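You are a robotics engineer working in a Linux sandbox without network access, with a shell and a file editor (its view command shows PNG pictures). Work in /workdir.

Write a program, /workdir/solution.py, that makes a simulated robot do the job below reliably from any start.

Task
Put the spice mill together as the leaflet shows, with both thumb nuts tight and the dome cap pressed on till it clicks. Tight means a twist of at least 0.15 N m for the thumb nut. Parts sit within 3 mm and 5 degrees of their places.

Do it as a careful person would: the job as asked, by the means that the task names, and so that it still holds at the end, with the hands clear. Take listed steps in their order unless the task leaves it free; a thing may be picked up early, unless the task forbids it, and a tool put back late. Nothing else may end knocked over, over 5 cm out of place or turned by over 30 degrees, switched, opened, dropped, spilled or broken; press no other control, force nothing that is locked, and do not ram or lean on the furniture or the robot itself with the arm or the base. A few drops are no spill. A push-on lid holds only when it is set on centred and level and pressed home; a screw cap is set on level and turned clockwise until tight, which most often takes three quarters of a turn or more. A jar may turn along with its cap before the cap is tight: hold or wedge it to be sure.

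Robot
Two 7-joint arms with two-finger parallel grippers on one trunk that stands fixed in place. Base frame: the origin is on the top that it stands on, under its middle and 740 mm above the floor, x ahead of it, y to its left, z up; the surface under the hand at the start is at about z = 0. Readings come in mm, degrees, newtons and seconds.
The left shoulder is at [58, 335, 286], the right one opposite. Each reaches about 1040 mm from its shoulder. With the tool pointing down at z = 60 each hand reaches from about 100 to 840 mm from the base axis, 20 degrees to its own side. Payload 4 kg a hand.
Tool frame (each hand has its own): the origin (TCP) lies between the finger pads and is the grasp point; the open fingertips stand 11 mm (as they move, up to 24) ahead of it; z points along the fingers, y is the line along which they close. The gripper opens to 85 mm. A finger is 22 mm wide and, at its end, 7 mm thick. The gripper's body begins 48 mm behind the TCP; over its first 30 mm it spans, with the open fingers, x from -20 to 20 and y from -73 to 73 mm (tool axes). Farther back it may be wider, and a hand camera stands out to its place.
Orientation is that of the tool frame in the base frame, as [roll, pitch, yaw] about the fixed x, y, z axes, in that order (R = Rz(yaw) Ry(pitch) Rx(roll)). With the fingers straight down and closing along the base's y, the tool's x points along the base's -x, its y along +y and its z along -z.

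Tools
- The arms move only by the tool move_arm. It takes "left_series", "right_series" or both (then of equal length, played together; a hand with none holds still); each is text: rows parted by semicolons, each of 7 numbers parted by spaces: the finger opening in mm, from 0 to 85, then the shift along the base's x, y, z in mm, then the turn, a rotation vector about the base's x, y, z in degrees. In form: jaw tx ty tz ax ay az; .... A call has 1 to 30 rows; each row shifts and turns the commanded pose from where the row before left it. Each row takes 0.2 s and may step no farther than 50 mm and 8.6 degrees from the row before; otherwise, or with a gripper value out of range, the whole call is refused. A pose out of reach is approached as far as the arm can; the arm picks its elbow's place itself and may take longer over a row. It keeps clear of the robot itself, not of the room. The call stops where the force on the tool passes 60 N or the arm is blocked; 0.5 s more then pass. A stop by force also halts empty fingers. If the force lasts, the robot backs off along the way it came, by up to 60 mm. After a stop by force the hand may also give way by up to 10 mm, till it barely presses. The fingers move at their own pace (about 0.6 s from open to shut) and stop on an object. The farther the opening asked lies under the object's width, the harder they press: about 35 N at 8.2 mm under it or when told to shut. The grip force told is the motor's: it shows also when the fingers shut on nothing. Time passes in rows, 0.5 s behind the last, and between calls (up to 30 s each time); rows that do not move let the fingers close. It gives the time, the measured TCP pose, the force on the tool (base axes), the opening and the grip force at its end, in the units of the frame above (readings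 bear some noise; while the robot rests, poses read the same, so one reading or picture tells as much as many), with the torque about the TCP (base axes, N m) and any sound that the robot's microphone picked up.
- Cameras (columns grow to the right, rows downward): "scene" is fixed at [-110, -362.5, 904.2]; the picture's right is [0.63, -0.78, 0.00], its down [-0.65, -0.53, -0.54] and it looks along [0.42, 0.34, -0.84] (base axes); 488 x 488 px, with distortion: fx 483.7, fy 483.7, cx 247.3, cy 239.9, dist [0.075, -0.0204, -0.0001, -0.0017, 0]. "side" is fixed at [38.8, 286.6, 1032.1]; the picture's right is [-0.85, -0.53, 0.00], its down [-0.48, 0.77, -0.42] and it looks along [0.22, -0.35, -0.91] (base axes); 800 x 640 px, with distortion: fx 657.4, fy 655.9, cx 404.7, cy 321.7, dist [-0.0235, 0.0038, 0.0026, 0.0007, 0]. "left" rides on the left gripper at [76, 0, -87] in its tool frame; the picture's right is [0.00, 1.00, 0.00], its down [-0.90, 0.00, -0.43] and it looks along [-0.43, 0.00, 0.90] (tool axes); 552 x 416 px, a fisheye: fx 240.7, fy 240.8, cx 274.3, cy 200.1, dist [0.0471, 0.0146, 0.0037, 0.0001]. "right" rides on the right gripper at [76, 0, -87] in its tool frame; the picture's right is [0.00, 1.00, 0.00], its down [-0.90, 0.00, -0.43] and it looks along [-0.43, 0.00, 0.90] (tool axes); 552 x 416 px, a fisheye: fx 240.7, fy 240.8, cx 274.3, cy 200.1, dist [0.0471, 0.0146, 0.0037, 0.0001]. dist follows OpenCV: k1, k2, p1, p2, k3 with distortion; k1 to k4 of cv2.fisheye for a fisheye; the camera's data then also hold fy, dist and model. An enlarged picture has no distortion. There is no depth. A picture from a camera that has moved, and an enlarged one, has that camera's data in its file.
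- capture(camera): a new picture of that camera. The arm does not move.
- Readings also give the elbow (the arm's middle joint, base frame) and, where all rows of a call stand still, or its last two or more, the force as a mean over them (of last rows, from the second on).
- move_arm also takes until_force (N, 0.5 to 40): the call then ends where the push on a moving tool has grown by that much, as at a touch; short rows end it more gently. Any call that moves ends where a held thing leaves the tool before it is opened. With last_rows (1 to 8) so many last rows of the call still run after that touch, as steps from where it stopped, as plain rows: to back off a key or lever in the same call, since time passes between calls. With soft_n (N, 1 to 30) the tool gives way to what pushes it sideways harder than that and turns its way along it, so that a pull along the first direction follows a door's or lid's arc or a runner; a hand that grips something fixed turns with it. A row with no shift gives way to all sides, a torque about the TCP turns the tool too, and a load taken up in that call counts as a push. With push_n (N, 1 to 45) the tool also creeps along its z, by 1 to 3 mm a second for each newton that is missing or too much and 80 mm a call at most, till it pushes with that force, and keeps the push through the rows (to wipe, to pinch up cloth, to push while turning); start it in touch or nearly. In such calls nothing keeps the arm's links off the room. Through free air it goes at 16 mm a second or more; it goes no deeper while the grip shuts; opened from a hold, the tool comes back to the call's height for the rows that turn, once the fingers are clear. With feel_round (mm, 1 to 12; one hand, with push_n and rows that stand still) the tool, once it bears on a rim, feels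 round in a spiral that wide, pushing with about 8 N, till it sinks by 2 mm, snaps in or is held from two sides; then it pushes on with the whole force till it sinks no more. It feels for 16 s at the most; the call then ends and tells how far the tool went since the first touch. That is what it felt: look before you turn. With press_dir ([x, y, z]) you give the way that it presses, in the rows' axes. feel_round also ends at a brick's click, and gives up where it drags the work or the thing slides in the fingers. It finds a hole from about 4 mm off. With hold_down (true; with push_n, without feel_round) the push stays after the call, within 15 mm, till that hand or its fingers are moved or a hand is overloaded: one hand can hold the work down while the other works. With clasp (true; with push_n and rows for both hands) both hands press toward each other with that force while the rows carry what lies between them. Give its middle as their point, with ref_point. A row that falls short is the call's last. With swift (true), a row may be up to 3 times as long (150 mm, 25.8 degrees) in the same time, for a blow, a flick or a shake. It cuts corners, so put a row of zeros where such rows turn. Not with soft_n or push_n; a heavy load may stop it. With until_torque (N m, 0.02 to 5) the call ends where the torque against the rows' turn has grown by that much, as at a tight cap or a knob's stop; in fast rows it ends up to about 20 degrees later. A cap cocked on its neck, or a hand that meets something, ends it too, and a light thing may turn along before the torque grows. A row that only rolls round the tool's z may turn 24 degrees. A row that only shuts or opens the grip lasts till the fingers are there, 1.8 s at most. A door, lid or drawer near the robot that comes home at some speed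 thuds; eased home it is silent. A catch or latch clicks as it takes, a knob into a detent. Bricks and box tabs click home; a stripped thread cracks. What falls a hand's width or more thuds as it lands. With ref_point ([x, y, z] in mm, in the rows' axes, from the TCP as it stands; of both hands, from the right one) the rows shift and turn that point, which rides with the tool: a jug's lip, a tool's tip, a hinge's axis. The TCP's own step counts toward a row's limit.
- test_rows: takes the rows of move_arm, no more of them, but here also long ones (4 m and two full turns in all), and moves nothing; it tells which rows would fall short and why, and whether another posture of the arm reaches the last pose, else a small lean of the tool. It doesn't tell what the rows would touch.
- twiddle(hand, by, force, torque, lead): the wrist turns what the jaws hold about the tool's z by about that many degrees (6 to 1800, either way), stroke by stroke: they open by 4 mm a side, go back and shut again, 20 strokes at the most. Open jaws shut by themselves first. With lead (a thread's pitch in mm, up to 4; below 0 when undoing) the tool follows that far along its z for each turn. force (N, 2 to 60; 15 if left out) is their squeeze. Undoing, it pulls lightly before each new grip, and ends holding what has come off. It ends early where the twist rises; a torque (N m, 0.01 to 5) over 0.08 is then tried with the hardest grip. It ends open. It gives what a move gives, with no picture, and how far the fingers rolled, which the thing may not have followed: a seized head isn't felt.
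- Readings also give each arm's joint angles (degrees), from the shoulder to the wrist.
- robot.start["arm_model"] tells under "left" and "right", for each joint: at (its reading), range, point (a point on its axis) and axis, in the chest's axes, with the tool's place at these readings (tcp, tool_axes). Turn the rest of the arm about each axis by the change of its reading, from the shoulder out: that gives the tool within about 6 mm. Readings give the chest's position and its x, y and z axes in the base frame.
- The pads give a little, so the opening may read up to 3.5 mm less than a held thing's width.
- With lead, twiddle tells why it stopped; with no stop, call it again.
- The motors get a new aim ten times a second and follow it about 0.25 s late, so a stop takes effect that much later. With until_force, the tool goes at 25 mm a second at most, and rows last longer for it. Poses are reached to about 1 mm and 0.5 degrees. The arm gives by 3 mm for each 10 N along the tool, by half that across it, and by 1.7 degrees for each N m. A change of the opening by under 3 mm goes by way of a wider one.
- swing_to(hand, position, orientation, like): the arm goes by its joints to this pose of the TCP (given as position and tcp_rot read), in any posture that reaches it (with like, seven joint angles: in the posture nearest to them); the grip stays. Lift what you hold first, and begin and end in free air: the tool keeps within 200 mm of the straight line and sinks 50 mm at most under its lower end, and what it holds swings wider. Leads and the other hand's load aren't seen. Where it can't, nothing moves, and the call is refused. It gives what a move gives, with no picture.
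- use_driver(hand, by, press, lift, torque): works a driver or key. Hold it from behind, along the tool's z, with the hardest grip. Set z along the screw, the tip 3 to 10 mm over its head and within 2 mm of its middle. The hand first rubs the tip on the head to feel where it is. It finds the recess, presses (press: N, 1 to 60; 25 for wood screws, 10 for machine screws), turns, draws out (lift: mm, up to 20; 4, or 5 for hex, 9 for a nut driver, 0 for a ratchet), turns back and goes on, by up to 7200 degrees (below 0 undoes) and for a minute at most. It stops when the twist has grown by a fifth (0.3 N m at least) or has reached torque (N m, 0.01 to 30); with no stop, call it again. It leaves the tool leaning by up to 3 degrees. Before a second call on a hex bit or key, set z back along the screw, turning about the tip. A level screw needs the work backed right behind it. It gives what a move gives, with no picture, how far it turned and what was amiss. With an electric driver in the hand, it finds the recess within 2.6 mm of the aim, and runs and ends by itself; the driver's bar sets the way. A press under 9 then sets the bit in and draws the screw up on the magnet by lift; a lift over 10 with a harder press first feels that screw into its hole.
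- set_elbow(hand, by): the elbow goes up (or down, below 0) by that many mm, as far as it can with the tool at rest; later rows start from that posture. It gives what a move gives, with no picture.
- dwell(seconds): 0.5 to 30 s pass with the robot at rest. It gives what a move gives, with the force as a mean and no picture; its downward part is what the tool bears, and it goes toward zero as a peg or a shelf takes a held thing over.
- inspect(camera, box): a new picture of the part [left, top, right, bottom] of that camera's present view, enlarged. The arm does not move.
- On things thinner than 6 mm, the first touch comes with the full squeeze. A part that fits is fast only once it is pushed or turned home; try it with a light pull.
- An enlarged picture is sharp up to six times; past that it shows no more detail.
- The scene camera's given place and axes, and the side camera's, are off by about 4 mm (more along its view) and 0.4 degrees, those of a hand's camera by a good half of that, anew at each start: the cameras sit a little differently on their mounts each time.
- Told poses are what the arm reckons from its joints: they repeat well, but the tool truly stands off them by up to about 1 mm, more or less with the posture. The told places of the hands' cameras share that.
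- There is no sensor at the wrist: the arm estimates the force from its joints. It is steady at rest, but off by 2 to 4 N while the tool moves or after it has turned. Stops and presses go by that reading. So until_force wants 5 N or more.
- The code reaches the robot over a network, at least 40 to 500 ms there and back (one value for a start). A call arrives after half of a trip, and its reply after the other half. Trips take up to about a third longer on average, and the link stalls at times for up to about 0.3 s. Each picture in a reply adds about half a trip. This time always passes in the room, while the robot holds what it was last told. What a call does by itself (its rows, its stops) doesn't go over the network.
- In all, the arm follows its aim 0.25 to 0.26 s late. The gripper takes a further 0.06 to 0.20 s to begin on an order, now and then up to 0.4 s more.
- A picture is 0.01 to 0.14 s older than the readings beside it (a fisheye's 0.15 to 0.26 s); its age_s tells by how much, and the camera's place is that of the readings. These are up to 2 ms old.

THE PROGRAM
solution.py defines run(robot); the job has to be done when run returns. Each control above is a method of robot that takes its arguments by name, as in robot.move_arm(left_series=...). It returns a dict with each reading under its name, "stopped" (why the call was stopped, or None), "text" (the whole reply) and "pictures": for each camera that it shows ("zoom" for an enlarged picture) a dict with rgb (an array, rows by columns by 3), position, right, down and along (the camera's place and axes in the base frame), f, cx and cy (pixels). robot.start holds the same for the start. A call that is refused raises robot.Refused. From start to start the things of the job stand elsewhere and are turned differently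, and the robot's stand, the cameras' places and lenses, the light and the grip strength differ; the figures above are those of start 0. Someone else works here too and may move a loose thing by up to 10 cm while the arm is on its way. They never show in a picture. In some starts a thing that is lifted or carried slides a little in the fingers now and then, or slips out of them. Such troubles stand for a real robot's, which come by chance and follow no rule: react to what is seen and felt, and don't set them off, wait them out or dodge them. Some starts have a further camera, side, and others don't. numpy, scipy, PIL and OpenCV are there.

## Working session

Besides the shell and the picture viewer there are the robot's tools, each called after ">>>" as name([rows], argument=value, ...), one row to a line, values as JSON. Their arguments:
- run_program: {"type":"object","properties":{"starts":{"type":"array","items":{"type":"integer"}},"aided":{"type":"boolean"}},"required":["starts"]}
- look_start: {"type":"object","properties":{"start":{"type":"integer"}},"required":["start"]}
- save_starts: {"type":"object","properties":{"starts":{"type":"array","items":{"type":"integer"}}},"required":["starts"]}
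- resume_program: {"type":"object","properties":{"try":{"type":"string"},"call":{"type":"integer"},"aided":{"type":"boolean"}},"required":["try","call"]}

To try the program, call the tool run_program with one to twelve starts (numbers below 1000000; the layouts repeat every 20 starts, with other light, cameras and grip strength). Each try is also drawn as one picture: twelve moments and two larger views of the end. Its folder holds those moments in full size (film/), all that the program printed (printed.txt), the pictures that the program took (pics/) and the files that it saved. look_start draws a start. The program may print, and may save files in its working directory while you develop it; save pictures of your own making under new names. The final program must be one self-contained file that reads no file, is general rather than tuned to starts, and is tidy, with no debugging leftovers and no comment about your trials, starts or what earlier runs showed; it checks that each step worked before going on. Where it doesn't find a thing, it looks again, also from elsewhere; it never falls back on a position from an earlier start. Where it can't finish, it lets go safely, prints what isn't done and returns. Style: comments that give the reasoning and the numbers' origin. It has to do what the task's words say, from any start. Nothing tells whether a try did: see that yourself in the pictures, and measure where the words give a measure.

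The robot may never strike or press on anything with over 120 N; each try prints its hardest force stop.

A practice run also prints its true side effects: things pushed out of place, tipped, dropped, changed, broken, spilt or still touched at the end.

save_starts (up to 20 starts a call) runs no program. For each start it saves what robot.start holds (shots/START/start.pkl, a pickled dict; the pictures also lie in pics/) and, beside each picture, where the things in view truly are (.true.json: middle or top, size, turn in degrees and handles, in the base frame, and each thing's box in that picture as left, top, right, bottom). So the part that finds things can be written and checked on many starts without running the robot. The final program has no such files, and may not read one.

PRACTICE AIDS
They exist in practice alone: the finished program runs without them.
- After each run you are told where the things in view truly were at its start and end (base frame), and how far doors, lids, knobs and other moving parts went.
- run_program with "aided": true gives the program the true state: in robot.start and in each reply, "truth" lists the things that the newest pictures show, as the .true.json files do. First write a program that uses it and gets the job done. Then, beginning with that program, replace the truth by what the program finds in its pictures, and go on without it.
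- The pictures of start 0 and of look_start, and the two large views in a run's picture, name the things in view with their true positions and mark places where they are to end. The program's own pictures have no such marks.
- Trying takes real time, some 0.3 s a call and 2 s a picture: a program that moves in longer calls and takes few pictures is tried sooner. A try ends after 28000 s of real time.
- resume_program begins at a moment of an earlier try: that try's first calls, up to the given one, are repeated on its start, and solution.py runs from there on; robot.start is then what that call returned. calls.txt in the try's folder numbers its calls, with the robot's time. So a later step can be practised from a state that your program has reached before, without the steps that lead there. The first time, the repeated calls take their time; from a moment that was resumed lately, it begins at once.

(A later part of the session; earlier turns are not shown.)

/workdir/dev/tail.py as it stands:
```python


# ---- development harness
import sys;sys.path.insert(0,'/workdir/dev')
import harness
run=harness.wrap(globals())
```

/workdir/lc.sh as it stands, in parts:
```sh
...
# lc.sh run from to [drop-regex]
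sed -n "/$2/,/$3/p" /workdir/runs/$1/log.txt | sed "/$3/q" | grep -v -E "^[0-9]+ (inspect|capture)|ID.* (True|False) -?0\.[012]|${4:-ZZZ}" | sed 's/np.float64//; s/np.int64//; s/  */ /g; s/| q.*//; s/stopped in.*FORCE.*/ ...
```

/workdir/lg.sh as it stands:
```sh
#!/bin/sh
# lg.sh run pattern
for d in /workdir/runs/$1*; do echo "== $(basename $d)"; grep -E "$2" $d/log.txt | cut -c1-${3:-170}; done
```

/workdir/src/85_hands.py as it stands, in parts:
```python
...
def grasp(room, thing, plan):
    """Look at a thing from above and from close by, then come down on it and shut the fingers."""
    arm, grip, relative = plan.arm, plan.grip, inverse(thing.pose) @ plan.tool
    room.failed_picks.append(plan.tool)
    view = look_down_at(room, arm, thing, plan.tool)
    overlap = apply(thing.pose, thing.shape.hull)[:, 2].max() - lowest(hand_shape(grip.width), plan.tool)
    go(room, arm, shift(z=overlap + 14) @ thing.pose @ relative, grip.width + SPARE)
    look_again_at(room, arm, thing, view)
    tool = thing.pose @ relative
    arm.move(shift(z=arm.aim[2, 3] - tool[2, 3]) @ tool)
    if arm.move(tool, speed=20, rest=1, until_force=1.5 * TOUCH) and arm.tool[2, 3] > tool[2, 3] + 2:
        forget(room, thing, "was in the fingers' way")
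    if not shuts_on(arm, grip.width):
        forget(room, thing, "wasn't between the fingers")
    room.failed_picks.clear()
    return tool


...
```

```bash
cd /workdir; ./lg.sh 043 "SLID" 60 | paste - - - - - | cut -c1-220; for s in 404 16 9 10 15 17; do sed -n '/STEP put the drawer/,/STEP push/p' runs/043_start$s/log.txt | grep -c "until_force=6.0"; done | paste -s; grep -B32 -A14 "isn't on its seat" runs/043_start10/log.txt | grep -v -E "^[0-9]+ (inspect|capture)" | sed 's/np.float64//; s/  */ /g; s/| q.*//; s/stopped in.*FORCE.*/STOP/; s/until_force/uf/; s/ Mz[-0-9.]*//; s/look_//' | cut -c1-140
```

```text
== 043_start10	SLID ring True [-27.48 -27.88] -1.3411060396466328	SLID spindle False [0. 0.] 4.905217264540558e-15	SLID bridge True [-24.84 -25.07] 0.44427845808794314	SLID crank True [-23.53 -21.75] 0.06161562449405595
== 043_start15	SLID ring True [-25.62 -25.42] 1.2024331253072815	SLID spindle False [0. 0.] 1.2074692257995219e-14	SLID bridge True [-24.97  22.58] 0.028955489126156638	SLID crank True [-24.19 -24.93] -0.0897538953131508
== 043_start16	SLID ring True [-28.08 -27.95] -0.46902663795893423	SLID spindle False [0. 0.] 8.438244759630771e-15	SLID bridge True [-25.93 -25.91] -1.5429406268323607	SLID crank True [-23.51 -25.92] 1.4251984515733123
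== 043_start17	SLID ring True [-25.95 -28.19] -0.9934708513095116	SLID spindle False [0. 0.] 2.3589180652063406e-14	SLID bridge True [-23.7 -25.7] -0.9758165610790791	SLID crank True [-26.41 -26.43] -1.0597093001032278
== 043_start404	SLID ring True [-41.66 -14.  ] 0.11211388821994786	SLID spindle False [0. 0.] -4.882614147424082e-15	SLID bridge True [26.63 24.17] 0.4592691773708741	SLID crank True [-26.87 -24.46] 1.5167894055533337
== 043_start9	SLID ring True [-27.09 -26.88] -0.7375633681945115	SLID spindle False [0. 0.] 8.483255079082894e-15	SLID bridge True [ 25.77 -26.87] 1.7743192579420037	SLID crank True [-25.33 -25.99] 0.5041672873108001
1	1	1	1	1	1
> feel_onto
219 mo r t446 311.3,-26.9,191.2 179.8,-0.5,-22.9 F-0.6,-1.3,0.3 w17.9/30 
220 mo r uf=6.0 t453 311.3,-27,155.9 179.8,-0.5,-22.9 F0.2,0.8,-0.2 w17.9/29 
221 mo r uf=6.0 t456 312.4,-27.2,146 179.9,-0.5,-22.9 F1.5,0.3,0.4 w17.9/30 STOP
222 mo r t457 311.8,-27.1,148.8 179.8,-0.5,-22.9 F0.5,-0.9,-1.7 w17.9/30 
 FIT in_hand bridge 1 0.50 [-0.38 -0.1 -1.89] [ 0. -5.6 -0. ] err[ 50.1 -20.9 -7.1] yaw157 tilt10
 FIT again_at box 1 0.92 [-0.14 0.03 0. ] [ 0. 0. -0.] err[-0. 0.4 0.1] yaw-23 tilt0
225 mo r t458 311.4,-25.8,148.8 -179.8,-5.8,-22.7 F1.1,-0.3,-0.6 w17.9/30 
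226 mo r uf=6.0 t460 311.1,-25.9,146.8 -179.8,-5.6,-22.6 F-0.7,-0.3,0.5 w17.9/29 STOP
227 mo r t461 310.9,-26.2,150.7 180,-6.1,-22.6 F-1.8,-0.3,-0.8 w17.9/30 
228 mo r t461 311,-26.1,150.5 180,-6.1,-22.6 F-1,-0.2,-1.1 w17.9/30 
229 mo r uf=6.0 t463 312,-26.5,146.3 179.9,-6.4,-22.9 F0.6,0.3,1.3 w17.9/30 STOP
230 mo r t464 311.9,-26.6,149.7 179.9,-6.4,-23 F-0.2,1.6,-0.6 w17.9/30 
231 mo r t465 311.4,-25.8,149.2 -179.9,-6,-22.5 F0.9,1,0.7 w17.9/30 
232 mo r uf=6.0 t468 311.8,-25.6,141 -179.9,-5.9,-22.5 F0.6,-0.6,0.2 w17.9/30 STOP
233 mo r t468 311.6,-25.8,145.1 -179.9,-5.9,-22.5 F0.2,0.2,-0.1 w17.9/30 
234 mo r t469 310.9,-26.7,144.7 -179.9,-6,-23 F0.1,-0.7,0.7 w17.9/30 
235 mo r uf=6.0 t473 311.4,-26.4,128.7 -179.9,-5.8,-23 F-1.4,0.7,1.9 w17.9/30 
236 mo r t474 310.2,-25.9,130.6 -180,-5.9,-23 F-0.1,1.6,-0.5 w17.9/30 
237 mo r t476 310.2,-25.9,130.6 -180,-5.9,-23 F-0.1,1.4,1 w28.1/0 
238 mo r t478 307.5,-25.2,189 -179.9,-5.9,-23 F-1,0.5,-0.6 w28.1/0 
 FIT again_at box 1 0.99 [ 0.57 -0.03 -0. ] [0. 0. 0.] err[0.6 0.4 0.1] yaw-23 tilt0
 FIT shows_seated bridge 1 0.30 [ 0.07 0.2 -2.12] [-0.3 -0.4 0.3] err[136.7 -74.5 102. ] yaw-45 tilt0
241 mo r uf=12.0 t481 295.7,-68.4,220.9 179.6,-0.2,59.8 F0.4,0.4,-0.2 w85.3/0 
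 FIT again_at box 1 0.96 [-0.31 0.3 -0. ] [-0. 0. 0.] err[0.2 0.7 0.1] yaw-23 tilt0
 FIT shows_seated bridge 1 0.21 [-0.11 0.22 -1.37] [ 0.8 -0.6 0.4] err[136.2 -74.1 102.7] yaw-45 tilt0
PRINT Trying to fit the bridge: the bridge isn't on its seat.
> recover
STEP fit the bridge 17:26 call 243 cpu 38 t481
244 mo r uf=12.0 t482 295.7,-68.3,220.8 179.6,-0.1,59.7 F0.5,0.6,0.3 w85.3/0 
 FIT again_at box 1 0.97 [-0.08 -0.21 -0. ] [-0. 0. -0.] err[0.2 0.5 0.1] yaw-23 tilt0
 FIT shows_seated bridge 1 0.25 [ 0.26 0.25 -0.18] [ 0.3 0. -0. ] err[136.5 -74.4 103.9] yaw-45 tilt0
> search_on bridge
247 mo r uf=12.0 t486 312.5,-27.1,270.7 179.7,-0.1,59.7 F-1.9,-0.1,1 w85.3/0 
 ID [313.16 -26.53] 70 True 0.25 bridge 91 0.7s err[146.8 -21.6 12.7] yaw-45 tilt0
 ID [313.16 -26.53] 70 True 0.25 bridge 86 0.7s err[158.8 -23.8 63.5] yaw-45 tilt0
 ID [313.16 -26.53] 70 True 0.25 bridge 89 0.7s err[161.4 -19.8 76.1] yaw-45 tilt0
 ID [313.16 -26.53] 70 True 0.32 bridge 0 0.6s err[ 77.4 -20.2 113.7] yaw-45 tilt0
```

```bash
cd /workdir; cat mk.sh; ls src dev; wc -l src/*; grep -n "def slides_box" -A75 src/85_hands.py
```

```text
#!/bin/sh
cd /workdir; if [ "$1" = final ]; then cat src/*.py > solution.py; else cat src/*.py dev/tail.py > solution.py; fi; python -c "import solution"
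dev:
P0.pkl
P1_0.pkl
P1_1.pkl
__pycache__
att.py
ba.py
ba2.py
ba3.py
col.py
core.py
cov.py
cov2.py
cov3.py
e1.py
e10.py
e2.py
e3.py
e4.py
e5.py
e6.py
e7.py
e9.py
ed.py
final_036.py
final_042.py
full.py
harness.py
idt.py
idv.py
inject.py
inject.txt
juggle.py
juggle2.py
kin_test.py
lay.py
lib0.py
mode.txt
names.txt
near.py
o2.py
ortho.py
p1.py
prb.py
q.py
rec.py
reg.py
reg2.py
resume.txt
show.py
slide.py
spy.py
st.py
t1.py
t2.py
t3.py
t404.py
t8.py
t9.py
tail.py
x0.py

src:
10_geom.py
20_shapes.py
30_parts.py
40_view.py
50_arm.py
60_room.py
70_survey.py
80_plan.py
85_hands.py
90_job.py
   105 src/10_geom.py
   164 src/20_shapes.py
   130 src/30_parts.py
   273 src/40_view.py
   189 src/50_arm.py
   219 src/60_room.py
   196 src/70_survey.py
   175 src/80_plan.py
   228 src/85_hands.py
   344 src/90_job.py
  2023 total
141:def slides_box(room, suits, yaws=(0,)):
142-    """Slide the box, with all that is on it, to the nearest pose that suits, if there is one."""
143-    box = room.box
144-    width = HOLDS[(room.on_mill("hopper") or room.on_mill("ring") or box).name][0][2]
145-    spaces = {arm: Space(room, arm, [box, *room.fitted]) for arm in room.arms}
146-    for T in itertools.islice(box_moves(room, suits, yaws), 8):
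147-        def sliding(space, grip):
148-            serves = grip.width == width and tilt_of(grip.tool) > 179
149-            return easiest(spaces[space.arm], T[None] @ grip.tool, width)[0] if serves else np.inf
150-
151-        if plan := plan_pick(room, box, sliding):
152-            arm, goal = plan.arm, T @ plan.grip.tool
153-            grasp(room, box, plan)
154-            arm.move(shift(z=arm.aim[2, 3] + 0.5 - goal[2, 3]) @ goal, speed=30, rest=2)
155-            box.pose = T
156-            let_go(arm, 90)
157-            look_down_at(room, arm, box, arm.aim)
158-            return True
159-    return False
160-
161-
162-def bring_into_open(room, thing):
163-    """Push a part that can't be gripped where it lies, or else slide the mill away from it. Then look for it afresh."""
164-    points = apply(thing.pose, thing.shape.cloud)
165-
166-    def distance(box_pose):
167-        return room.box.shape.distance(apply(inverse(box_pose), points)).min()
168-
169-    if plan := plan_push(room, thing):
170-        (arm, tool, stroke), before = plan, thing.middle
171-        look_down_at(room, arm, thing, tool)
172-        tool = shift(*(thing.middle - before)[:2]) @ tool
173-        go(room, arm, shift(z=60) @ tool, jaw=0)
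174-        arm.creep(tool)
175-        arm.move(pose(stroke) @ tool, speed=20, rest=1, until_force=2 * TOUCH)
176-        arm.move(pose(-5 * unit(stroke)) @ arm.aim, pose(60 * Z - 5 * unit(stroke)) @ arm.aim, speed=60)
177-    elif points[:, 2].min() < 5 and (near := distance(room.box.pose)) < PUSH:
178-        slides_box(room, lambda T: distance(T) > near + PUSH)
179-    forget(room, thing, "couldn't be gripped where it lay")
180-
181-
182-def lost_at_mill(room, name):
183-    spot = room.last_seen.get(name)
184-    return room.box and spot is not None and norm((spot - room.box.middle)[:2]) < 130
185-
186-
187-def find(room, name):
188-    if room.box_moved:
189-        follow_box(room)
190-    if not room.known(name) and lost_at_mill(room, name):
191-        search_on(room, room.box, name)
192-    if not room.known(name):
193-        survey(room, name, room.last_seen.get(name))
194-    for base, aside in (("holder", 0), ("box", -70), ("box", 70)):
195-        if not room.known(name) and room.known(base):
196-            search_on(room, room.known(base), name, aside)
197-    if not room.known(name):
198-        if room.box:
199-            room.last_seen[name] = room.box.middle
200-        # It may have been taken for another part, so the next search begins with no small part known.
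201-        room.loose = [thing for thing in room.loose if thing.shape.radius > 30]
202-        raise Setback(f"the {name} is nowhere to be seen")
203-    if room.box and not room.front_known:
204-        find_front(room)
205-    return room.known(name)
206-
207-
208-def take(room, name, seats):
209-    """Pick a part up so that it can go to one of the seats (poses in the box's frame).
210-
211-    A part that has fallen over, or lies where the hand can only lean in, is first stood up on a free spot.
212-    """
213-    def fitting(space, grip):
214-        return easiest(space, room.box.pose @ seats @ grip.tool, grip.width)[0] if grip.for_fitting else np.inf
215-
216-    for _ in range(5):
```

```bash
cd /workdir; cat src/85_hands.py src/80_plan.py
```

```text
# ----------------------------------------------------------------------------
# Taking parts and putting them down.
# ----------------------------------------------------------------------------

# Of a thing that is where it was, 0.75 or more of the outline is found; of the pale drawer, 0.5.
STILL_THERE = 0.3


def forget(room, thing, why="isn't where it was"):
    """Have a thing looked for afresh."""
    if thing is room.box:
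        room.box_moved = True
    else:
        room.loose.remove(thing)
        room.last_seen[thing.name] = thing.middle
    raise Setback(f"the {thing.name} {why}")


def framing(shape, T):
    return apply(T, shape.hull + 8 * unit(shape.hull - shape.centre))


def nudged(thing):
    return [turn_about(thing.middle, (0, 0, yaw)) @ thing.pose for yaw in (0, -5, 5, -10, 10)]


def look_down_at(room, arm, thing, tool):
    """Correct a thing's pose by a picture from straight above, taken with the hand turned like `tool`."""
    opening = arm.opening if arm.load else OPEN
    go(room, arm, Space(room, arm).vantage(tool, thing, opening, arm.load), None if arm.load else OPEN)
    view = room.look(arm, around(thing.middle, thing.shape.radius + 14), [thing])
    score, T = recognise(view, thing.name, nudged(thing), 12)
    if score < (SURE if thing is room.box else LIKELY - 0.1):
        forget(room, thing)
    thing.pose = T
    return view


def look_again_at(room, arm, thing, earlier=None):
    """Correct a thing's pose by a picture from where the hand is. With an earlier view, its height comes out too."""
    view = room.look(arm, framing(thing.shape, thing.pose), [thing])
    if len(view.outline(thing.shape, thing.pose)) < 60:  # the hand hides it
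        return
    if thing.name in room.last_seen and thing.shape.radius < 20:  # how a small part has fallen shows best aslant
        _, _, T = identify(view, [thing.name], thing.middle * (1, 1, 0) + lowest(thing.shape, thing.pose) * Z, 8, True)
        if abs(tilt_of(T) - tilt_of(thing.pose)) > 25 and likelihood(view, thing.shape, T) > LIKELY:
            thing.pose = T
            raise Setback(f"the {thing.name} lies otherwise than it seemed from above")
    sights, spread = [(view, thing.shape)], play(thing.name, thing.pose)
    T, found = fit(sights, thing.pose, pose(thing.middle), spread, 4)
    for _, start in search(view, thing.shape, nudged(thing), 15)[:3] if found < 0.7 else []:
        elsewhere, more = fit(sights, start, pose(thing.middle), spread, 5)
        if more > found + 0.1:
            T, found = elsewhere, more
    if found < (0.55 if thing is room.box else STILL_THERE):  # half of a box that slid along still matches
        forget(room, thing)
    if earlier and norm(T - thing.pose) < 3:
        spread[2] = 2
        T, _ = fit(sights + [(earlier, thing.shape)], T, pose(thing.middle), spread, 1.5)
    thing.pose = T


def look_in_hand(room, arm):
    """Correct the pose of the held part: it may have slid down between the pads, or turned between them."""
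    load, pads = arm.load, arm.tool @ shift(z=fingertip(arm.load.width) - 6)
    T = arm.tool @ load.pose
    view = room.look(arm, framing(load.shape, T), [load])
    deepest = apply(T, load.shape.hull)[:, 2].max() - lowest(hand_shape(load.width), arm.tool)
    fits = []
    for pitch, down in itertools.product((0, -9, 9, -18, 18), range(0, int(np.clip(deepest, 1, 40)), 4)):
        start = shift(z=-down) @ pads @ turn(y=pitch) @ inverse(pads) @ T
        seen, found = fit([(view, load.shape)], start, pads, [1.2, 0.3, 3, 0.3, 5, 0.3], 3)
        fits.append((found - 0.08 * bool(down or pitch), seen))
        if found > (0.5 if load.name == "drawer" else 0.85):
            break
    found, seen = max(fits, key=first)
    if found < STILL_THERE:
        raise Setback(f"the {load.name} doesn't sit in the fingers as it should")
    load.pose = inverse(arm.tool) @ seen


def shuts_on(arm, width):
    arm.move(jaw=0, rest=1)
    return width - 4 < arm.width < width + 2


def grasp(room, thing, plan):
    """Look at a thing from above and from close by, then come down on it and shut the fingers."""
    arm, grip, relative = plan.arm, plan.grip, inverse(thing.pose) @ plan.tool
    room.failed_picks.append(plan.tool)
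    view = look_down_at(room, arm, thing, plan.tool)
    overlap = apply(thing.pose, thing.shape.hull)[:, 2].max() - lowest(hand_shape(grip.width), plan.tool)
    go(room, arm, shift(z=overlap + 14) @ thing.pose @ relative, grip.width + SPARE)
    look_again_at(room, arm, thing, view)
    tool = thing.pose @ relative
    arm.move(shift(z=arm.aim[2, 3] - tool[2, 3]) @ tool)
    if arm.move(tool, speed=20, rest=1, until_force=1.5 * TOUCH) and arm.tool[2, 3] > tool[2, 3] + 2:
        forget(room, thing, "was in the fingers' way")
    if not shuts_on(arm, grip.width):
        forget(room, thing, "wasn't between the fingers")
    room.failed_picks.clear()
    return tool


def pick(room, thing, plan):
    arm, tool = plan.arm, grasp(room, thing, plan)
    room.loose.remove(thing)
    # The pads centre the part and square it up; along them, it stays where the hand's reading puts it.
    off = apply(inverse(arm.tool), tool[:3, 3]) * (1, 0, 1)
    arm.load = Thing(thing.name, pose(off) @ inverse(plan.grip.tool), plan.grip.width)
    arm.move(shift(z=35) @ arm.aim, speed=50)
    return arm


def let_go(arm, rise):
    arm.load = None
    arm.move(jaw=min(arm.opening + SPARE, OPEN), rest=1)
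    back = arm.aim @ shift(z=-24)  # leaning fingers that rose straight up would scoop the part up again
    arm.move(back, shift(z=rise - 24) @ back, speed=60, rest=1)


def set_down(room, arm):
    """Leave the held part on a free spot. It is looked for afresh, since it may tip or roll."""
    load, space = arm.load, Space(room, arm)
    _, tool = landing(load.name, inverse(load.pose), load.width)
    if tool is None:
        tool = pose(axes=arm.aim)
        tool[2, 3] = max(-lowest(load.shape, tool @ load.pose), 2 - lowest(hand_shape(load.width), tool))
    turned = np.array([turn(z=yaw) @ tool for yaw in range(0, 360, 15)])
    for spot in free_spots(space, arm.tool[:3, 3], load.shape.radius):
        _, tool = easiest(space, pose(spot) @ turned, load.width)
        if tool is not None:
            go(room, arm, shift(z=12) @ tool)
            arm.move(shift(z=0.5) @ tool, speed=10, rest=1, until_force=TOUCH)
            room.last_seen[load.name] = spot
            let_go(arm, 80)
            return
    raise Setback(f"there is no free spot for the {load.name}")


def slides_box(room, suits, yaws=(0,)):
    """Slide the box, with all that is on it, to the nearest pose that suits, if there is one."""
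    box = room.box
    width = HOLDS[(room.on_mill("hopper") or room.on_mill("ring") or box).name][0][2]
    spaces = {arm: Space(room, arm, [box, *room.fitted]) for arm in room.arms}
    for T in itertools.islice(box_moves(room, suits, yaws), 8):
        def sliding(space, grip):
            serves = grip.width == width and tilt_of(grip.tool) > 179
            return easiest(spaces[space.arm], T[None] @ grip.tool, width)[0] if serves else np.inf

        if plan := plan_pick(room, box, sliding):
            arm, goal = plan.arm, T @ plan.grip.tool
            grasp(room, box, plan)
            arm.move(shift(z=arm.aim[2, 3] + 0.5 - goal[2, 3]) @ goal, speed=30, rest=2)
            box.pose = T
            let_go(arm, 90)
            look_down_at(room, arm, box, arm.aim)
            return True
    return False


def bring_into_open(room, thing):
    """Push a part that can't be gripped where it lies, or else slide the mill away from it. Then look for it afresh."""
    points = apply(thing.pose, thing.shape.cloud)

    def distance(box_pose):
        return room.box.shape.distance(apply(inverse(box_pose), points)).min()

    if plan := plan_push(room, thing):
        (arm, tool, stroke), before = plan, thing.middle
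        look_down_at(room, arm, thing, tool)
        tool = shift(*(thing.middle - before)[:2]) @ tool
        go(room, arm, shift(z=60) @ tool, jaw=0)
        arm.creep(tool)
        arm.move(pose(stroke) @ tool, speed=20, rest=1, until_force=2 * TOUCH)
        arm.move(pose(-5 * unit(stroke)) @ arm.aim, pose(60 * Z - 5 * unit(stroke)) @ arm.aim, speed=60)
    elif points[:, 2].min() < 5 and (near := distance(room.box.pose)) < PUSH:
        slides_box(room, lambda T: distance(T) > near + PUSH)
    forget(room, thing, "couldn't be gripped where it lay")


def lost_at_mill(room, name):
    spot = room.last_seen.get(name)
    return room.box and spot is not None and norm((spot - room.box.middle)[:2]) < 130


def find(room, name):
    if room.box_moved:
        follow_box(room)
    if not room.known(name) and lost_at_mill(room, name):
        search_on(room, room.box, name)
    if not room.known(name):
        survey(room, name, room.last_seen.get(name))
    for base, aside in (("holder", 0), ("box", -70), ("box", 70)):
        if not room.known(name) and room.known(base):
            search_on(room, room.known(base), name, aside)
    if not room.known(name):
        if room.box:
            room.last_seen[name] = room.box.middle
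        # It may have been taken for another part, so the next search begins with no small part known.
        room.loose = [thing for thing in room.loose if thing.shape.radius > 30]
        raise Setback(f"the {name} is nowhere to be seen")
    if room.box and not room.front_known:
        find_front(room)
    return room.known(name)


def take(room, name, seats):
    """Pick a part up so that it can go to one of the seats (poses in the box's frame).

    A part that has fallen over, or lies where the hand can only lean in, is first stood up on a free spot.
    """
    def fitting(space, grip):
        return easiest(space, room.box.pose @ seats @ grip.tool, grip.width)[0] if grip.for_fitting else np.inf

    for _ in range(5):
        thing = find(room, name)
        find(room, "box")
        if plan := plan_pick(room, thing, fitting):
            return pick(room, thing, plan)
        if plan := plan_pick(room, thing, lambda space, grip: landing(name, grip.tool, grip.width)[0]):
            set_down(room, pick(room, thing, plan))
        else:
            room.failed_picks.clear()
            bring_into_open(room, thing)
    raise Setback(f"the {name} can't be gripped so that it goes onto the mill")


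# ----------------------------------------------------------------------------
# Planning: where to grip a part, and where the hand has room to put it.
# ----------------------------------------------------------------------------

SPARE = 10  # mm by which the fingers open wider than the part
PUSH = 45  # mm by which a part that can't be gripped is slid along: room for a finger and its knuckle

# Where parts are held: a point between the pads, the line of closing, the width, and how far past the point the
# fingertips reach. A part's first hold keeps the fingertips just clear of the mill when the part is on its seat.
HOLDS = {
    "box": [((0, 34, 55.5), Y, 28, 2), ((0, -34, 55.5), Y, 28, 2),  # by the lid, or by the ring or hopper that is on it
            ((0, 0, 66), Y, 44, 5), ((0, 0, 98.4), Y, 58, 6)],
    "drawer": [((0, -29.5, 24), X, 58, 9), ((0, 13, 20), X, 54, 9), ((0, 50.5, 26), Y, 4, 6),
               ((23, 10, 16), Z, 32, 6), ((-23, 10, 16), Z, 32, 6)],
    "ring": [((0, 0, 14), Y, 44, 5), ((0, 10, 10), Z, 20, 4)],
    "spindle": [((0, 0, z), Y, 8, 12) for z in (78, 55, 42)],
    "hopper": [((0, 0, 39), Y, 58, 6), ((0, 17, 22.5), Z, 45, 4)],
    "bridge": [((0, 0, 4.5), Y, 18, 3.3), ((0, 3, 4.5), Z, 9, 4), ((30, 0, 4.5), Y, 18, 3.3), ((42, 3, 4.5), Z, 9, 4)],
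    "nut": [((0, 0, 9), Y, 23, 5), ((0, 0, 7), Z, 14, 5)],
    "collar": [((0, 0, 14), Y, 18, 8), ((0, 0, 11), Z, 22, 4)],
    "crank": [((34, 0, 4.5), Y, 16, 3.3), ((63.5, 0, 29), X, 23, 5), ((63.5, 0, 29), Y, 23, 5)],
    "cap": [((0, 0, 6), Y, 18, 4.8), ((0, 0, 8.5), Z, 17, 4)],
}
Grip = collections.namedtuple("Grip", "cost width tool for_fitting")
Plan = collections.namedtuple("Plan", "cost arm grip tool")


@functools.cache
def grips(name):
    """All grips of a part, with the tool's pose in the part's frame. Leaning and shallow ones serve fallen parts."""
    found = []
    for rank, (point, axis, width, depth) in enumerate(HOLDS[name]):
        # Grips that differ only by a turn about a round part's axis count as one.
        sides = (1, -1) if name in PERIOD or axis is Z else (1,)
        pitches = range(-180, 180, 10) if name in PERIOD or axis is not Z else (0,)
        for side, pitch, reach, aside in itertools.product(sides, pitches, (depth, 1.5), (0, -5, 5)):
            y, z = side * axis, rotation(pitch * axis) @ (-Y if axis is Z else -Z)
            tool = pose(point, np.c_[np.cross(y, z), y, z]) @ shift(aside, 0, reach - fingertip(width))
            if hand_shape(width + SPARE).distance(apply(inverse(tool), SHAPES[name].cloud)).min() > 1:
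                cost = 2 * rank + 3 * (reach < depth) + 3 * bool(aside)
                # The spindle can't be stood up on the table, so it is fitted in whatever grip it was picked up.
                for_fitting = name == "spindle" or cost == pitch == 0
                looks_away = tool[:2, 0] @ point[:2] > 10  # the camera is on the side away from the end that is fitted
                found.append(Grip(cost + 5 * looks_away, width, tool, for_fitting))
    return found


def alike(name, T):
    """All poses in which a part at T looks the same. Those of a leaning round part include ones with y level."""
    if name not in PERIOD and not is_upright(T):
        T = T @ turn(z=heading(T[2]))
    flips = [np.eye(4)] + [turn_about(SHAPES[name].centre, (180, 0, 0))] * (name in ALIKE_UPSIDE_DOWN)
    return np.array([T @ turn(z=yaw) @ flip for yaw in range(0, 360, PERIOD.get(name, 15)) for flip in flips])


def easiest(space, tools, width, limit=np.inf):
    """Of an array of tool poses, the (cost, pose) with the easiest posture and the most room on the way down."""
    costs = space.arm.strain(tools) + np.where(lowest(hand_shape(width), tools) > 0.9, 0, np.inf)
    best = (np.inf, None)
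    for k in np.argsort(costs):
        if costs[k] >= min(best[0], limit):
            break
        gaps = np.array([space.gap(hand_shape(width + SPARE), shift(z=up) @ tools[k]) for up in (0, 12, 35, 60)])
        cost = costs[k] + ((np.maximum(10 - gaps, 0) / 4) ** 2).sum()
        if gaps.min() > 0.5 and cost < min(best[0], limit) and space.reaches(tools[k], width + SPARE):
            best = (cost, tools[k])
    return best


def plan_pick(room, thing, sequel):
    """The best way to take a thing, or None; `sequel(space, grip)` is the cost of what is to be done with it."""
    poses, options = alike(thing.name, thing.pose), []
    for space in (Space(room, arm, [thing]) for arm in room.arms):
        for grip in grips(thing.name):
            tools = poses @ grip.tool
            tools = tools[(np.abs(tools[:, 2, 1]) < 0.3) & (lowest(hand_shape(grip.width), tools) > 0.9)]
            # What has failed on a thing that still lies there isn't tried again.
            for failed in room.failed_picks:
                elsewhere = norm(tools[:, :3, 3] - failed[:3, 3], axis=1) > 8
                tools = tools[elsewhere | (tools[:, :3, 0] @ failed[:3, 0] < 0.9)]
            if len(tools):
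                options.append((grip.cost + space.arm.strain(tools).min(), space, grip, tools))
    best = Plan(np.inf, None, None, None)
    # The hand comes straight down, and has to pass the thing's own walls as well.
    passed = np.vstack([apply(thing.pose, thing.shape.cloud) - up * Z for up in (6, 14, 26)])
    for least, space, grip, tools in sorted(options, key=first):
        if least < best.cost and least + (later := sequel(space, grip)) < best.cost:
            hand = hand_shape(grip.width + SPARE)
            tools = tools[[hand.distance(apply(inverse(tool), passed)).min() > 0 for tool in tools]]
            cost, tool = easiest(space, tools, grip.width, best.cost - grip.cost - later)
            best = min(best, Plan(grip.cost + later + cost, space.arm, grip, tool), key=first)
    return best if best.arm else None


def plan_push(room, thing):
    """A stroke of the shut fingers that slides a thing into the open: (arm, first tool pose, shift), or None."""
    spaces, hand = [Space(room, arm, [thing]) for arm in room.arms], hand_shape(0)
    points, strokes = apply(thing.pose, thing.shape.cloud), []
    for angle in range(0, 360, 15):
        way = rotation(angle * Z) @ X
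        gaps = [spaces[0].gap(thing.shape, pose(far * way) @ thing.pose) for far in np.linspace(0, PUSH, 6)]
        if min(gaps) > min(gaps[0], 1) - 3:  # it may graze what it lies against
            strokes.append((norm(thing.middle[:2] + PUSH * way[:2] - LOOKOUTS[0]) / 4 - gaps[-1], angle, way))
    for _, angle, way in sorted(strokes, key=first):
        frame = shift(*thing.middle[:2], points[:, 2].min()) @ turn(z=angle)
        along, across, _ = apply(inverse(frame), points).T
        options = []
        for back, aside, roll, pitch, yaw in itertools.product(
                (16, 36), (0, -6, 6), (0, -20, 20, -40, 40), (0, -20, 20, -40), range(0, 360, 90)):
            T = frame @ shift(along[np.abs(across) < 18].min() - back, aside) @ turn(roll, pitch)
            T = T @ downward(0, 0, fingertip(0), yaw)
            T = shift(z=frame[2, 3] + 2 - lowest(hand, T)) @ T
            options += [(space.arm.strain(T) + back / 10 + abs(aside), space, T, PUSH + back - 9) for space in spaces]
        for cost, space, T, length in sorted(options, key=first):
            if (cost < np.inf and hand.distance(apply(inverse(T), points)).min() > 2
                    and all(space.gap(hand, pose(far * way) @ T) > 1 for far in np.linspace(0, length, 5))
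                    and all(easiest(space, (pose(far * way) @ T)[None], 0)[0] < np.inf for far in (0, length))):
                return space.arm, T, length * way
    return None


def landing(name, grip_tool, width):
    """The (cost, tool pose) for leaving a held part at the origin, as near to upright as the grip allows.

    A part falls onto its base by itself from a lean of 20 degrees, the flat bridge and drawer from 45.
    """
    best = (np.inf, None)
    for lean in [(0, 0, 0)] * (name != "spindle") + RESTS[name]:
        for T in alike(name, resting(name, lean)):
            fingers = (T @ grip_tool)[:3, 2]
            tilt = angle_between(fingers, -Z)
            left = np.clip(tilt - 35, 0, 45 if name in ("bridge", "drawer") else 20)
            if tilt - left < 56:
                T = turn(*(left * unit(np.cross(fingers, -Z)))) @ T
                T = shift(z=-lowest(SHAPES[name], T)) @ T
                drop = max(0, 1.1 - lowest(hand_shape(width), T @ grip_tool))
                cost = norm(lean) / 1.5 + ((tilt - left) / 15) ** 2 + left / 5 + drop ** 2 / 4
                best = min(best, (cost, shift(z=drop) @ T @ grip_tool), key=first)
    return best


def free_spots(space, near, radius):
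    """Spots in easy reach of both arms for a part of that radius, the roomiest and nearest first."""
    spots = np.mgrid[200:470:30, -270:280:30, 0:1].reshape(3, -1).T
    spots = spots[cdist(spots[:, :2], space.columns).min(1) > 220]
    spare = cdist(spots[:, :2], space.cloud[space.cloud[:, 2] < 160, :2]).min(1) - radius
    order = np.argsort(norm(spots[:, :2] - near[:2], axis=1) / 10 - np.minimum(spare, 75))
    return spots[order[spare[order] > 8]]


# The room in front of the box that the drawer and the hand pass through.
DRAWER_WAY = Shape([Block(47, (-166, -56), (2, 45)), Block(68, (-170, -40), (45, 200))], spacing=8)
# Before it goes in, the drawer stands on the table, 3.5 mm short of the plinth.
DRAWER_READY = shift(y=-112)


def drawer_can_enter(spaces, box_pose, margin):
    tools = box_pose @ DRAWER_READY @ np.array([grip.tool for grip in grips("drawer") if grip.for_fitting])
    return (spaces[0].gap(DRAWER_WAY, box_pose) > margin
            and any(easiest(space, tools, HOLDS["drawer"][0][2])[0] < np.inf for space in spaces))


def box_moves(room, suits, yaws):
    """Poses to which the box can be slid and for which `suits(pose)` holds, the smallest move first."""
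    box = room.box
    space = Space(room, room.arms[0], [box, *room.fitted])
    berth = min(3, space.gap(box.shape, box.pose) - 0.5)  # something may lean on it to begin with
    moves = itertools.product(range(-150, 151, 15), range(-150, 151, 15), yaws)
    for x, y, yaw in sorted(moves, key=lambda move: (math.hypot(*move[:2]) / 45) ** 4 + (move[2] / 26) ** 4):
        T = shift(x, y) @ box.pose @ turn(z=yaw)
        if (space.gap(box.shape, T) > 12 and suits(T)
                and all(space.gap(box.shape, step) > berth for step in poses_between(box.pose, T, 10, 8))):
            yield T
```

```bash
cd /workdir; cat src/90_job.py
```

```text
# ----------------------------------------------------------------------------
# The job, in the leaflet's order.
# ----------------------------------------------------------------------------

# For each part that goes on from above, its heights in the box's frame when seated and when clear of the mill.
FITS = {
    "ring": (52, 66),
    "spindle": (47, 79),
    "hopper": (59.4, 162),
    "bridge": (104.5, 162),
    "nut": (119.5, 132),
    "collar": (114, 162),
    "crank": (137, 162),
    "cap": (147, 163),
}
DRAWER_SEAT = shift(0, -19.5, 12)
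DRAWER_DEPTH = 78  # mm from DRAWER_READY; any further, and the fingers that hold the drawer's front would meet the box
NUT_TIGHT_Z = 114
NUT_PITCH = 0.8
# N m. The wrist's estimate may be 0.15 too high, so a nut that feels snug gets a last, firm turn: there the pads slip.
SNUG, FIRM = 0.22, 0.45
SQUARE_PLAY = 7  # degrees either way, of the 5.7 mm square in the crank's hole; the free crank droops by as much
CAP_PUSH = 7  # mm past the seat; the arm gives 3 mm for 10 N, so this presses with about 20 N
# The fits have 0.4 to 0.6 mm of play, and friction leaves the arm as far off its aim. A part that catches is
# therefore tried again, at points 0.5 mm apart on a sunflower spiral.
TRIES = [0.3 * math.sqrt(max(k - 1, 0)) * rotation(137.5 * k * Z) @ X for k in range(24)]
ATTEMPTS = 10


def shows_seated(room, arm, name, seat):
    """Whether a picture from where the hand is shows the part within 3 mm and 5 degrees of its seat."""
    look_again_at(room, arm, room.box)
    part = Thing(name, room.box.pose @ seat)
    view = room.look(arm, around(part.middle, part.shape.radius + 10), [room.on_mill(name, seat[0, 3])])
    spread = [1, 4, 0, 0, 0, 2] if name == "drawer" else [1, 1, 4, 3, 3, 3]  # of the drawer only the front shows
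    seen, found = fit([(view, part.shape)], part.pose, pose(part.middle, room.box.pose), spread, 4)
    off, spin = Thing(name, seen).middle - part.middle, step_between(part.pose, seen)[1]
    return found > 0.7 and norm(off) < 3 and norm(spin) < 5


def is_seated(room, name, seat, arm=None):
    """Note a part down as fitted if it is seen on its seat: from where that arm is, or else from above the mill."""
    seen = False
    with contextlib.suppress(Setback):  # the box may have been pushed along; it is found again below
        seen = arm and shows_seated(room, arm, name, seat)
    if not seen:
        arm = hover_over(room, apply(find(room, "box").pose, seat[:3, 3] + (0, -45, 0)), CRUISE + 10)
        seen = arm and shows_seated(room, arm, name, seat)
    if seen:
        earlier = room.on_mill(name, seat[0, 3])
        room.fitted = [thing for thing in room.fitted if thing is not earlier] + [Thing(name, seat)]
    return seen


def square_yaw(room, arm):
    """How the spindle's square is turned in the box's frame, within 45 degrees of zero.

    Its outline alone looks the same for a turn either way, so it is looked at from two sides.
    """
    spindle = room.on_mill("spindle")
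    T, views = room.box.pose @ spindle.pose, []
    top = apply(T, SQUARE.centre)
    for aside in (-30, 30):
        go(room, arm, pose(top, arm.aim) @ shift(-50, aside, -52))
        views.append(room.look(arm, around(top, 14), [spindle]))
    fits = [fit([(view, SQUARE) for view in views], T @ turn(z=yaw), T, [1, 1, 1, 0, 0, 10], 1.2)
            for yaw in range(-45, 45, 15)]
    return wrap(heading((inverse(room.box.pose) @ max(fits, key=second)[0])[:3, 0]), 90)


def feel_onto(room, arm, seat):
    """Lower the held part till it bears on its seat. Where it catches higher up, lift it and try a little aside."""
    name = arm.load.name
    seated, _ = FITS[name]
    # The cap only goes halfway down its pin: eased further, it would click before it has levelled the drooping crank.
    aim, enough = (seated + 2.5, seated + 4.7) if name == "cap" else (seated - 3, seated + 2.2)

    def tool_at(height, aside):
        return room.box.pose @ pose(aside + (height - seated) * Z) @ seat @ inverse(arm.load.pose)

    def height():
        return seated + (inverse(room.box.pose) @ arm.tool @ arm.load.pose - seat)[2, 3]

    caught, k = np.inf, 0
    while k < len(TRIES):
        arm.move(tool_at(height(), TRIES[k]))
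        arm.move(tool_at(aim, TRIES[k]), speed=6, rest=1, until_force=TOUCH)
        if height() < enough:
            return
        k, caught = 1 if height() < caught - 4 else k + 1, min(caught, height())
        arm.move(shift(z=3.5) @ arm.aim, speed=20)
        if k % 4 == 1:
            look_in_hand(room, arm)
        if k % 12 == 1:
            look_again_at(room, arm, room.box)
    raise Setback(f"the {name} doesn't go onto its seat")


def put_on(room, name, x=0.0):
    """Fit a part from above."""
    seated, clear = FITS[name]
    seat = shift(x, 0, seated)
    settled = seat @ turn(y=SQUARE_PLAY * (name == "crank"))
    if lost_at_mill(room, name) and is_seated(room, name, settled):
        return
    arm = take(room, name, alike(name, seat))
    _, tool = easiest(Space(room, arm), room.box.pose @ alike(name, seat) @ inverse(arm.load.pose), arm.load.width)
    if tool is None:
        raise Setback(f"there is no room to fit the {name}")
    goal = inverse(room.box.pose) @ tool @ arm.load.pose
    view = look_down_at(room, arm, room.box, tool)
    look_in_hand(room, arm)
    yaw = square_yaw(room, arm) if name == "crank" else 0
    goal = goal @ turn(z=yaw)
    go(room, arm, shift(z=clear - seated) @ room.box.pose @ goal @ inverse(arm.load.pose))
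    look_again_at(room, arm, room.box, view)
    look_in_hand(room, arm)
    feel_onto(room, arm, goal)
    if name == "bridge":
        # The crank's weight will lean the spindle its way, so the bridge takes up its play the other way.
        arm.move(pose(room.box.pose[:3, :3] @ (-1, 0, 1.5)) @ arm.tool, rest=2)
    if name == "crank":
        # The leaflet shows it along the bridge; going a little past that brings the spindle in line too.
        start, past = shift(z=1.5) @ arm.aim, -yaw - math.copysign(SQUARE_PLAY, yaw)
        way = np.r_[np.linspace(0, past, 16), np.linspace(past, -yaw, 4)]
        arm.move(*[turn_about(room.box.pose[:3, 3], angle * Z) @ start for angle in way], rest=2)
    if name == "cap":
        arm.move(shift(z=-CAP_PUSH) @ room.box.pose @ goal @ inverse(arm.load.pose), speed=50, rest=3)
    room.last_seen[name] = room.box.middle
    let_go(arm, max(clear - seated, 25))
    if not is_seated(room, name, settled, arm) and not (name == "cap" and arm.heard_click):
        raise Setback(f"the {name} isn't on its seat")
    del room.last_seen[name]


def clear_front(room):
    """Slide the box a little if the drawer has no room to go in."""
    box, drawer = find(room, "box"), find(room, "drawer")
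    spaces = [Space(room, arm, [box, drawer]) for arm in room.arms]
    if not (drawer_can_enter(spaces, box.pose, 1)
            or slides_box(room, lambda T: drawer_can_enter(spaces, T, 6), range(-96, 97, 8))):
        raise Setback("there is no room in front of the box")


def level_drawer(room, arm, grip):
    """Let the drawer stand on the table in front of the box, and grip it anew.

    With 2.3 mm of headroom it has to be level to under a degree. No picture tells that, but the table makes it so.
    """
    drawer, ready = arm.load, room.box.pose @ DRAWER_READY
    arm.move(ready @ inverse(drawer.pose), speed=10, rest=1, until_force=TOUCH)
    arm.load, room.last_seen["drawer"] = None, ready[:3, 3]
    arm.move(jaw=drawer.width + SPARE, rest=1)
    arm.move(ready @ grip, rest=2)
    if not shuts_on(arm, drawer.width):
        raise Setback("the drawer wasn't between the fingers")
    arm.load, drawer.pose = drawer, inverse(shift(z=arm.tool[2, 3] - arm.aim[2, 3]) @ grip)


def drawer_slides_in(room, arm, height):
    """Slide the drawer in at that height. The light box gives way before a touch is felt, so it is watched instead."""
    def tool_at(depth):
        return room.box.pose @ shift(0, depth, height) @ DRAWER_READY @ inverse(arm.load.pose)

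    arm.move(tool_at(0), speed=30)
    is_in, before = False, room.box.pose
    try:
        for depth in np.linspace(22, DRAWER_DEPTH, 5):  # its back end meets the opening after 13.5 mm
            stopped = arm.move(tool_at(depth), speed=15, rest=1, until_force=2 * TOUCH)
            look_again_at(room, arm, room.box)
            if stopped or (inverse(before) @ room.box.pose)[1, 3] > depth / 6:
                return False
        is_in = True
    finally:
        if arm.load and not is_in:
            arm.move(tool_at(0), speed=30)
    return True


def put_drawer_in(room):
    clear_front(room)
    arm, box = take(room, "drawer", DRAWER_READY[None]), room.box
    fitting = [grip.tool for grip in grips("drawer") if grip.for_fitting]
    grip = min(fitting, key=lambda T: norm(inverse(T) - arm.load.pose))
    view = look_down_at(room, arm, box, box.pose @ DRAWER_READY @ grip)
    look_in_hand(room, arm)
    go(room, arm, box.pose @ shift(z=18) @ DRAWER_READY @ inverse(arm.load.pose))
    look_again_at(room, arm, box, view)
    for height in (12.8, 12.1, 13.5, 11.5):  # the opening's floor is at 12 mm; the arm may be half a millimetre off
        level_drawer(room, arm, grip)
        if drawer_slides_in(room, arm, height):
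            let_go(arm, 60)
            room.fitted.append(Thing("drawer", shift(0, DRAWER_DEPTH, 12) @ DRAWER_READY))
            return
    raise Setback("the drawer catches on the box")


def hand_for(room, tools, width):
    """The arm that takes one of the tool poses (in the box's frame) most easily, and that pose."""
    box = find(room, "box")
    cost, tool, arm = min(((*easiest(Space(room, arm), box.pose @ tools, width), arm) for arm in room.arms), key=first)
    if tool is None:
        raise Setback("neither hand has room at the mill")
    return arm, inverse(box.pose) @ tool


def push_drawer_home(room):
    # The side of the shut fingers, 11 mm from the TCP, meets the knob, which ends 52.5 mm before the drawer's origin.
    tools = np.array([DRAWER_SEAT @ downward(0, -88.5, 36, yaw) for yaw in (-90, 90)])
    arm, tool = hand_for(room, tools, 0)
    view = look_down_at(room, arm, room.box, room.box.pose @ tool)
    go(room, arm, room.box.pose @ tool, jaw=0)
    look_again_at(room, arm, room.box, view)
    arm.move(room.box.pose @ shift(y=28) @ tool, speed=10, rest=1, until_force=2 * TOUCH)
    arm.move(room.box.pose @ tool, room.box.pose @ shift(z=70) @ tool, speed=60, rest=1)
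    if not is_seated(room, "drawer", DRAWER_SEAT, arm):
        raise Setback("the drawer isn't home")


def tighten(room, x):
    width = HOLDS["nut"][0][2]
    # With the fingertips at 120 mm the pads cover the knurl all the way down, and the knuckles clear the spindle.
    tools = np.array([downward(x, 0, 120 + fingertip(width), yaw) for yaw in range(0, 360, 30)])
    arm, tool = hand_for(room, tools, width)
    view = look_down_at(room, arm, room.box, room.box.pose @ tool)
    for _ in range(5):  # a call makes about two and a half of the six turns
        go(room, arm, room.box.pose @ shift(z=25) @ tool, jaw=width + SPARE)
        look_again_at(room, arm, room.box, view)
        view, at_nut = None, room.box.pose @ tool
        if arm.move(shift(z=25) @ at_nut, at_nut, speed=20, rest=1, until_force=1.5 * TOUCH):
            raise Setback("the fingers met something beside the nut")
        tight = arm.twiddle(1800, torque=SNUG, lead=NUT_PITCH) < np.inf
        if tight:
            arm.twiddle(25, torque=FIRM, lead=NUT_PITCH, force=60)
            tight = arm.twiddle(90, torque=SNUG, lead=NUT_PITCH, force=60) < 45
        arm.move(shift(z=25) @ arm.aim, jaw=width + SPARE, speed=60, rest=1)
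        if tight and is_seated(room, "nut", shift(x, 0, NUT_TIGHT_Z), arm):
            return
    raise Setback("the nut doesn't come tight")


def press_cap(room):
    """If the cap hasn't clicked as it went on, press on it with the shut fingers."""
    if any(arm.heard_click for arm in room.arms):
        return
    top = FITS["cap"][0] + SHAPES["cap"].high[2] + fingertip(0)
    arm, tool = hand_for(room, np.array([downward(0, 0, top + 12, yaw) for yaw in range(0, 360, 30)]), 0)
    go(room, arm, room.box.pose @ tool, jaw=0)
    look_again_at(room, arm, room.box)
    arm.creep(room.box.pose @ shift(z=-7) @ tool)
    arm.move(room.box.pose @ shift(z=-12 - 1.5 * CAP_PUSH) @ tool, speed=50, rest=3)
    arm.move(shift(z=50) @ arm.aim, speed=60)
    if not arm.heard_click:
        raise Setback("the cap didn't click")


def get_ready(room):
    for arm in room.arms:
        arm.set_home(370, 0, 330)
        arm.move(shift(z=380 - arm.aim[2, 3]) @ arm.aim, pose(arm.home[:3, 3] + 50 * Z, arm.aim))
    views = []
    for arm in room.arms:
        if not arm.swings_home():
            raise Setback(f"the {arm.side} arm has no way to its working posture")
        arm.calibrate()
    for arm, pitch in itertools.product(room.arms, (12, -20)):
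        arm.move(arm.home @ turn(y=pitch), rest=2)
        views.append(wide_view(room, arm))
    find_furniture(room, views)
    for arm in room.arms:  # from now on each waits high up and swung outward, as far as the wall allows
        arm.set_home(330, min(120 * np.sign(arm.shoulder[1]), room.table[1, 1] - 115 - arm.shoulder[1]), 410)


def stand_back(room):
    for arm in room.arms:
        go_home(room, arm)


STEPS = [
    ("get ready", get_ready),
    ("look over the table", survey),
    ("put the drawer in", put_drawer_in),
    ("push the drawer home", push_drawer_home),
    ("fit the grinding ring", put_on, "ring"),
    ("fit the spindle", put_on, "spindle"),
    ("fit the hopper", put_on, "hopper"),
    ("fit the bridge", put_on, "bridge"),
    ("put the first thumb nut on", put_on, "nut", -POST_X),
    ("tighten the first thumb nut", tighten, -POST_X),
    ("put the second thumb nut on", put_on, "nut", POST_X),
    ("tighten the second thumb nut", tighten, POST_X),
    ("fit the collar", put_on, "collar"),
    ("fit the crank", put_on, "crank"),
    ("put the dome cap on", put_on, "cap"),
    ("press the dome cap home", press_cap),
]


def recover(room):
    """After a setback: hands up and empty."""
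    for arm in room.arms:
        if arm.cornered:  # toward the middle of the table is away from the robot's body and from the end of its reach
            arm.creep(pose(25 * unit(np.r_[LOOKOUTS[0] - arm.aim[:2, 3], 0])) @ arm.aim)
        if arm.aim[2, 3] < CRUISE:
            if not arm.load:
                arm.move(jaw=min(arm.opening + 4, OPEN))
            arm.move(shift(z=CRUISE + 10 - arm.aim[2, 3]) @ arm.aim, speed=50)
        if arm.load:
            set_down(room, arm)


def lower_loads(room):
    """Where not even a free spot can be reached, a held part is lowered onto whatever lies under it."""
    for arm in room.arms:
        if arm.load:
            height = lowest(arm.load.shape, arm.aim @ arm.load.pose)
            arm.move(shift(z=-height) @ arm.aim, speed=20, rest=1, until_force=1.5 * TOUCH)
            let_go(arm, 80)


def manages(room, words, step, *arguments):
    for attempt in range(ATTEMPTS):
        try:
            if attempt:
                recover(room)
            step(room, *arguments)
            return True
        except (Setback, ValueError, IndexError) as setback:  # the latter two: a picture with nothing to measure
            print(f"Trying to {words}: {setback}.")
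    return False


def do_steps(room, steps):
    left = list(itertools.dropwhile(lambda step: manages(room, *step), steps))
    room.link.calls_left = 150  # enough to let go and stand back
    if left and not manages(room, "let go", recover):
        with contextlib.suppress(Setback):
            lower_loads(room)
    manages(room, "stand back", stand_back)
    print("Not done: " + ", ".join(words for words, *_ in left) if left else "The mill is put together.")


def run(robot):
    do_steps(Room(robot), STEPS)
```

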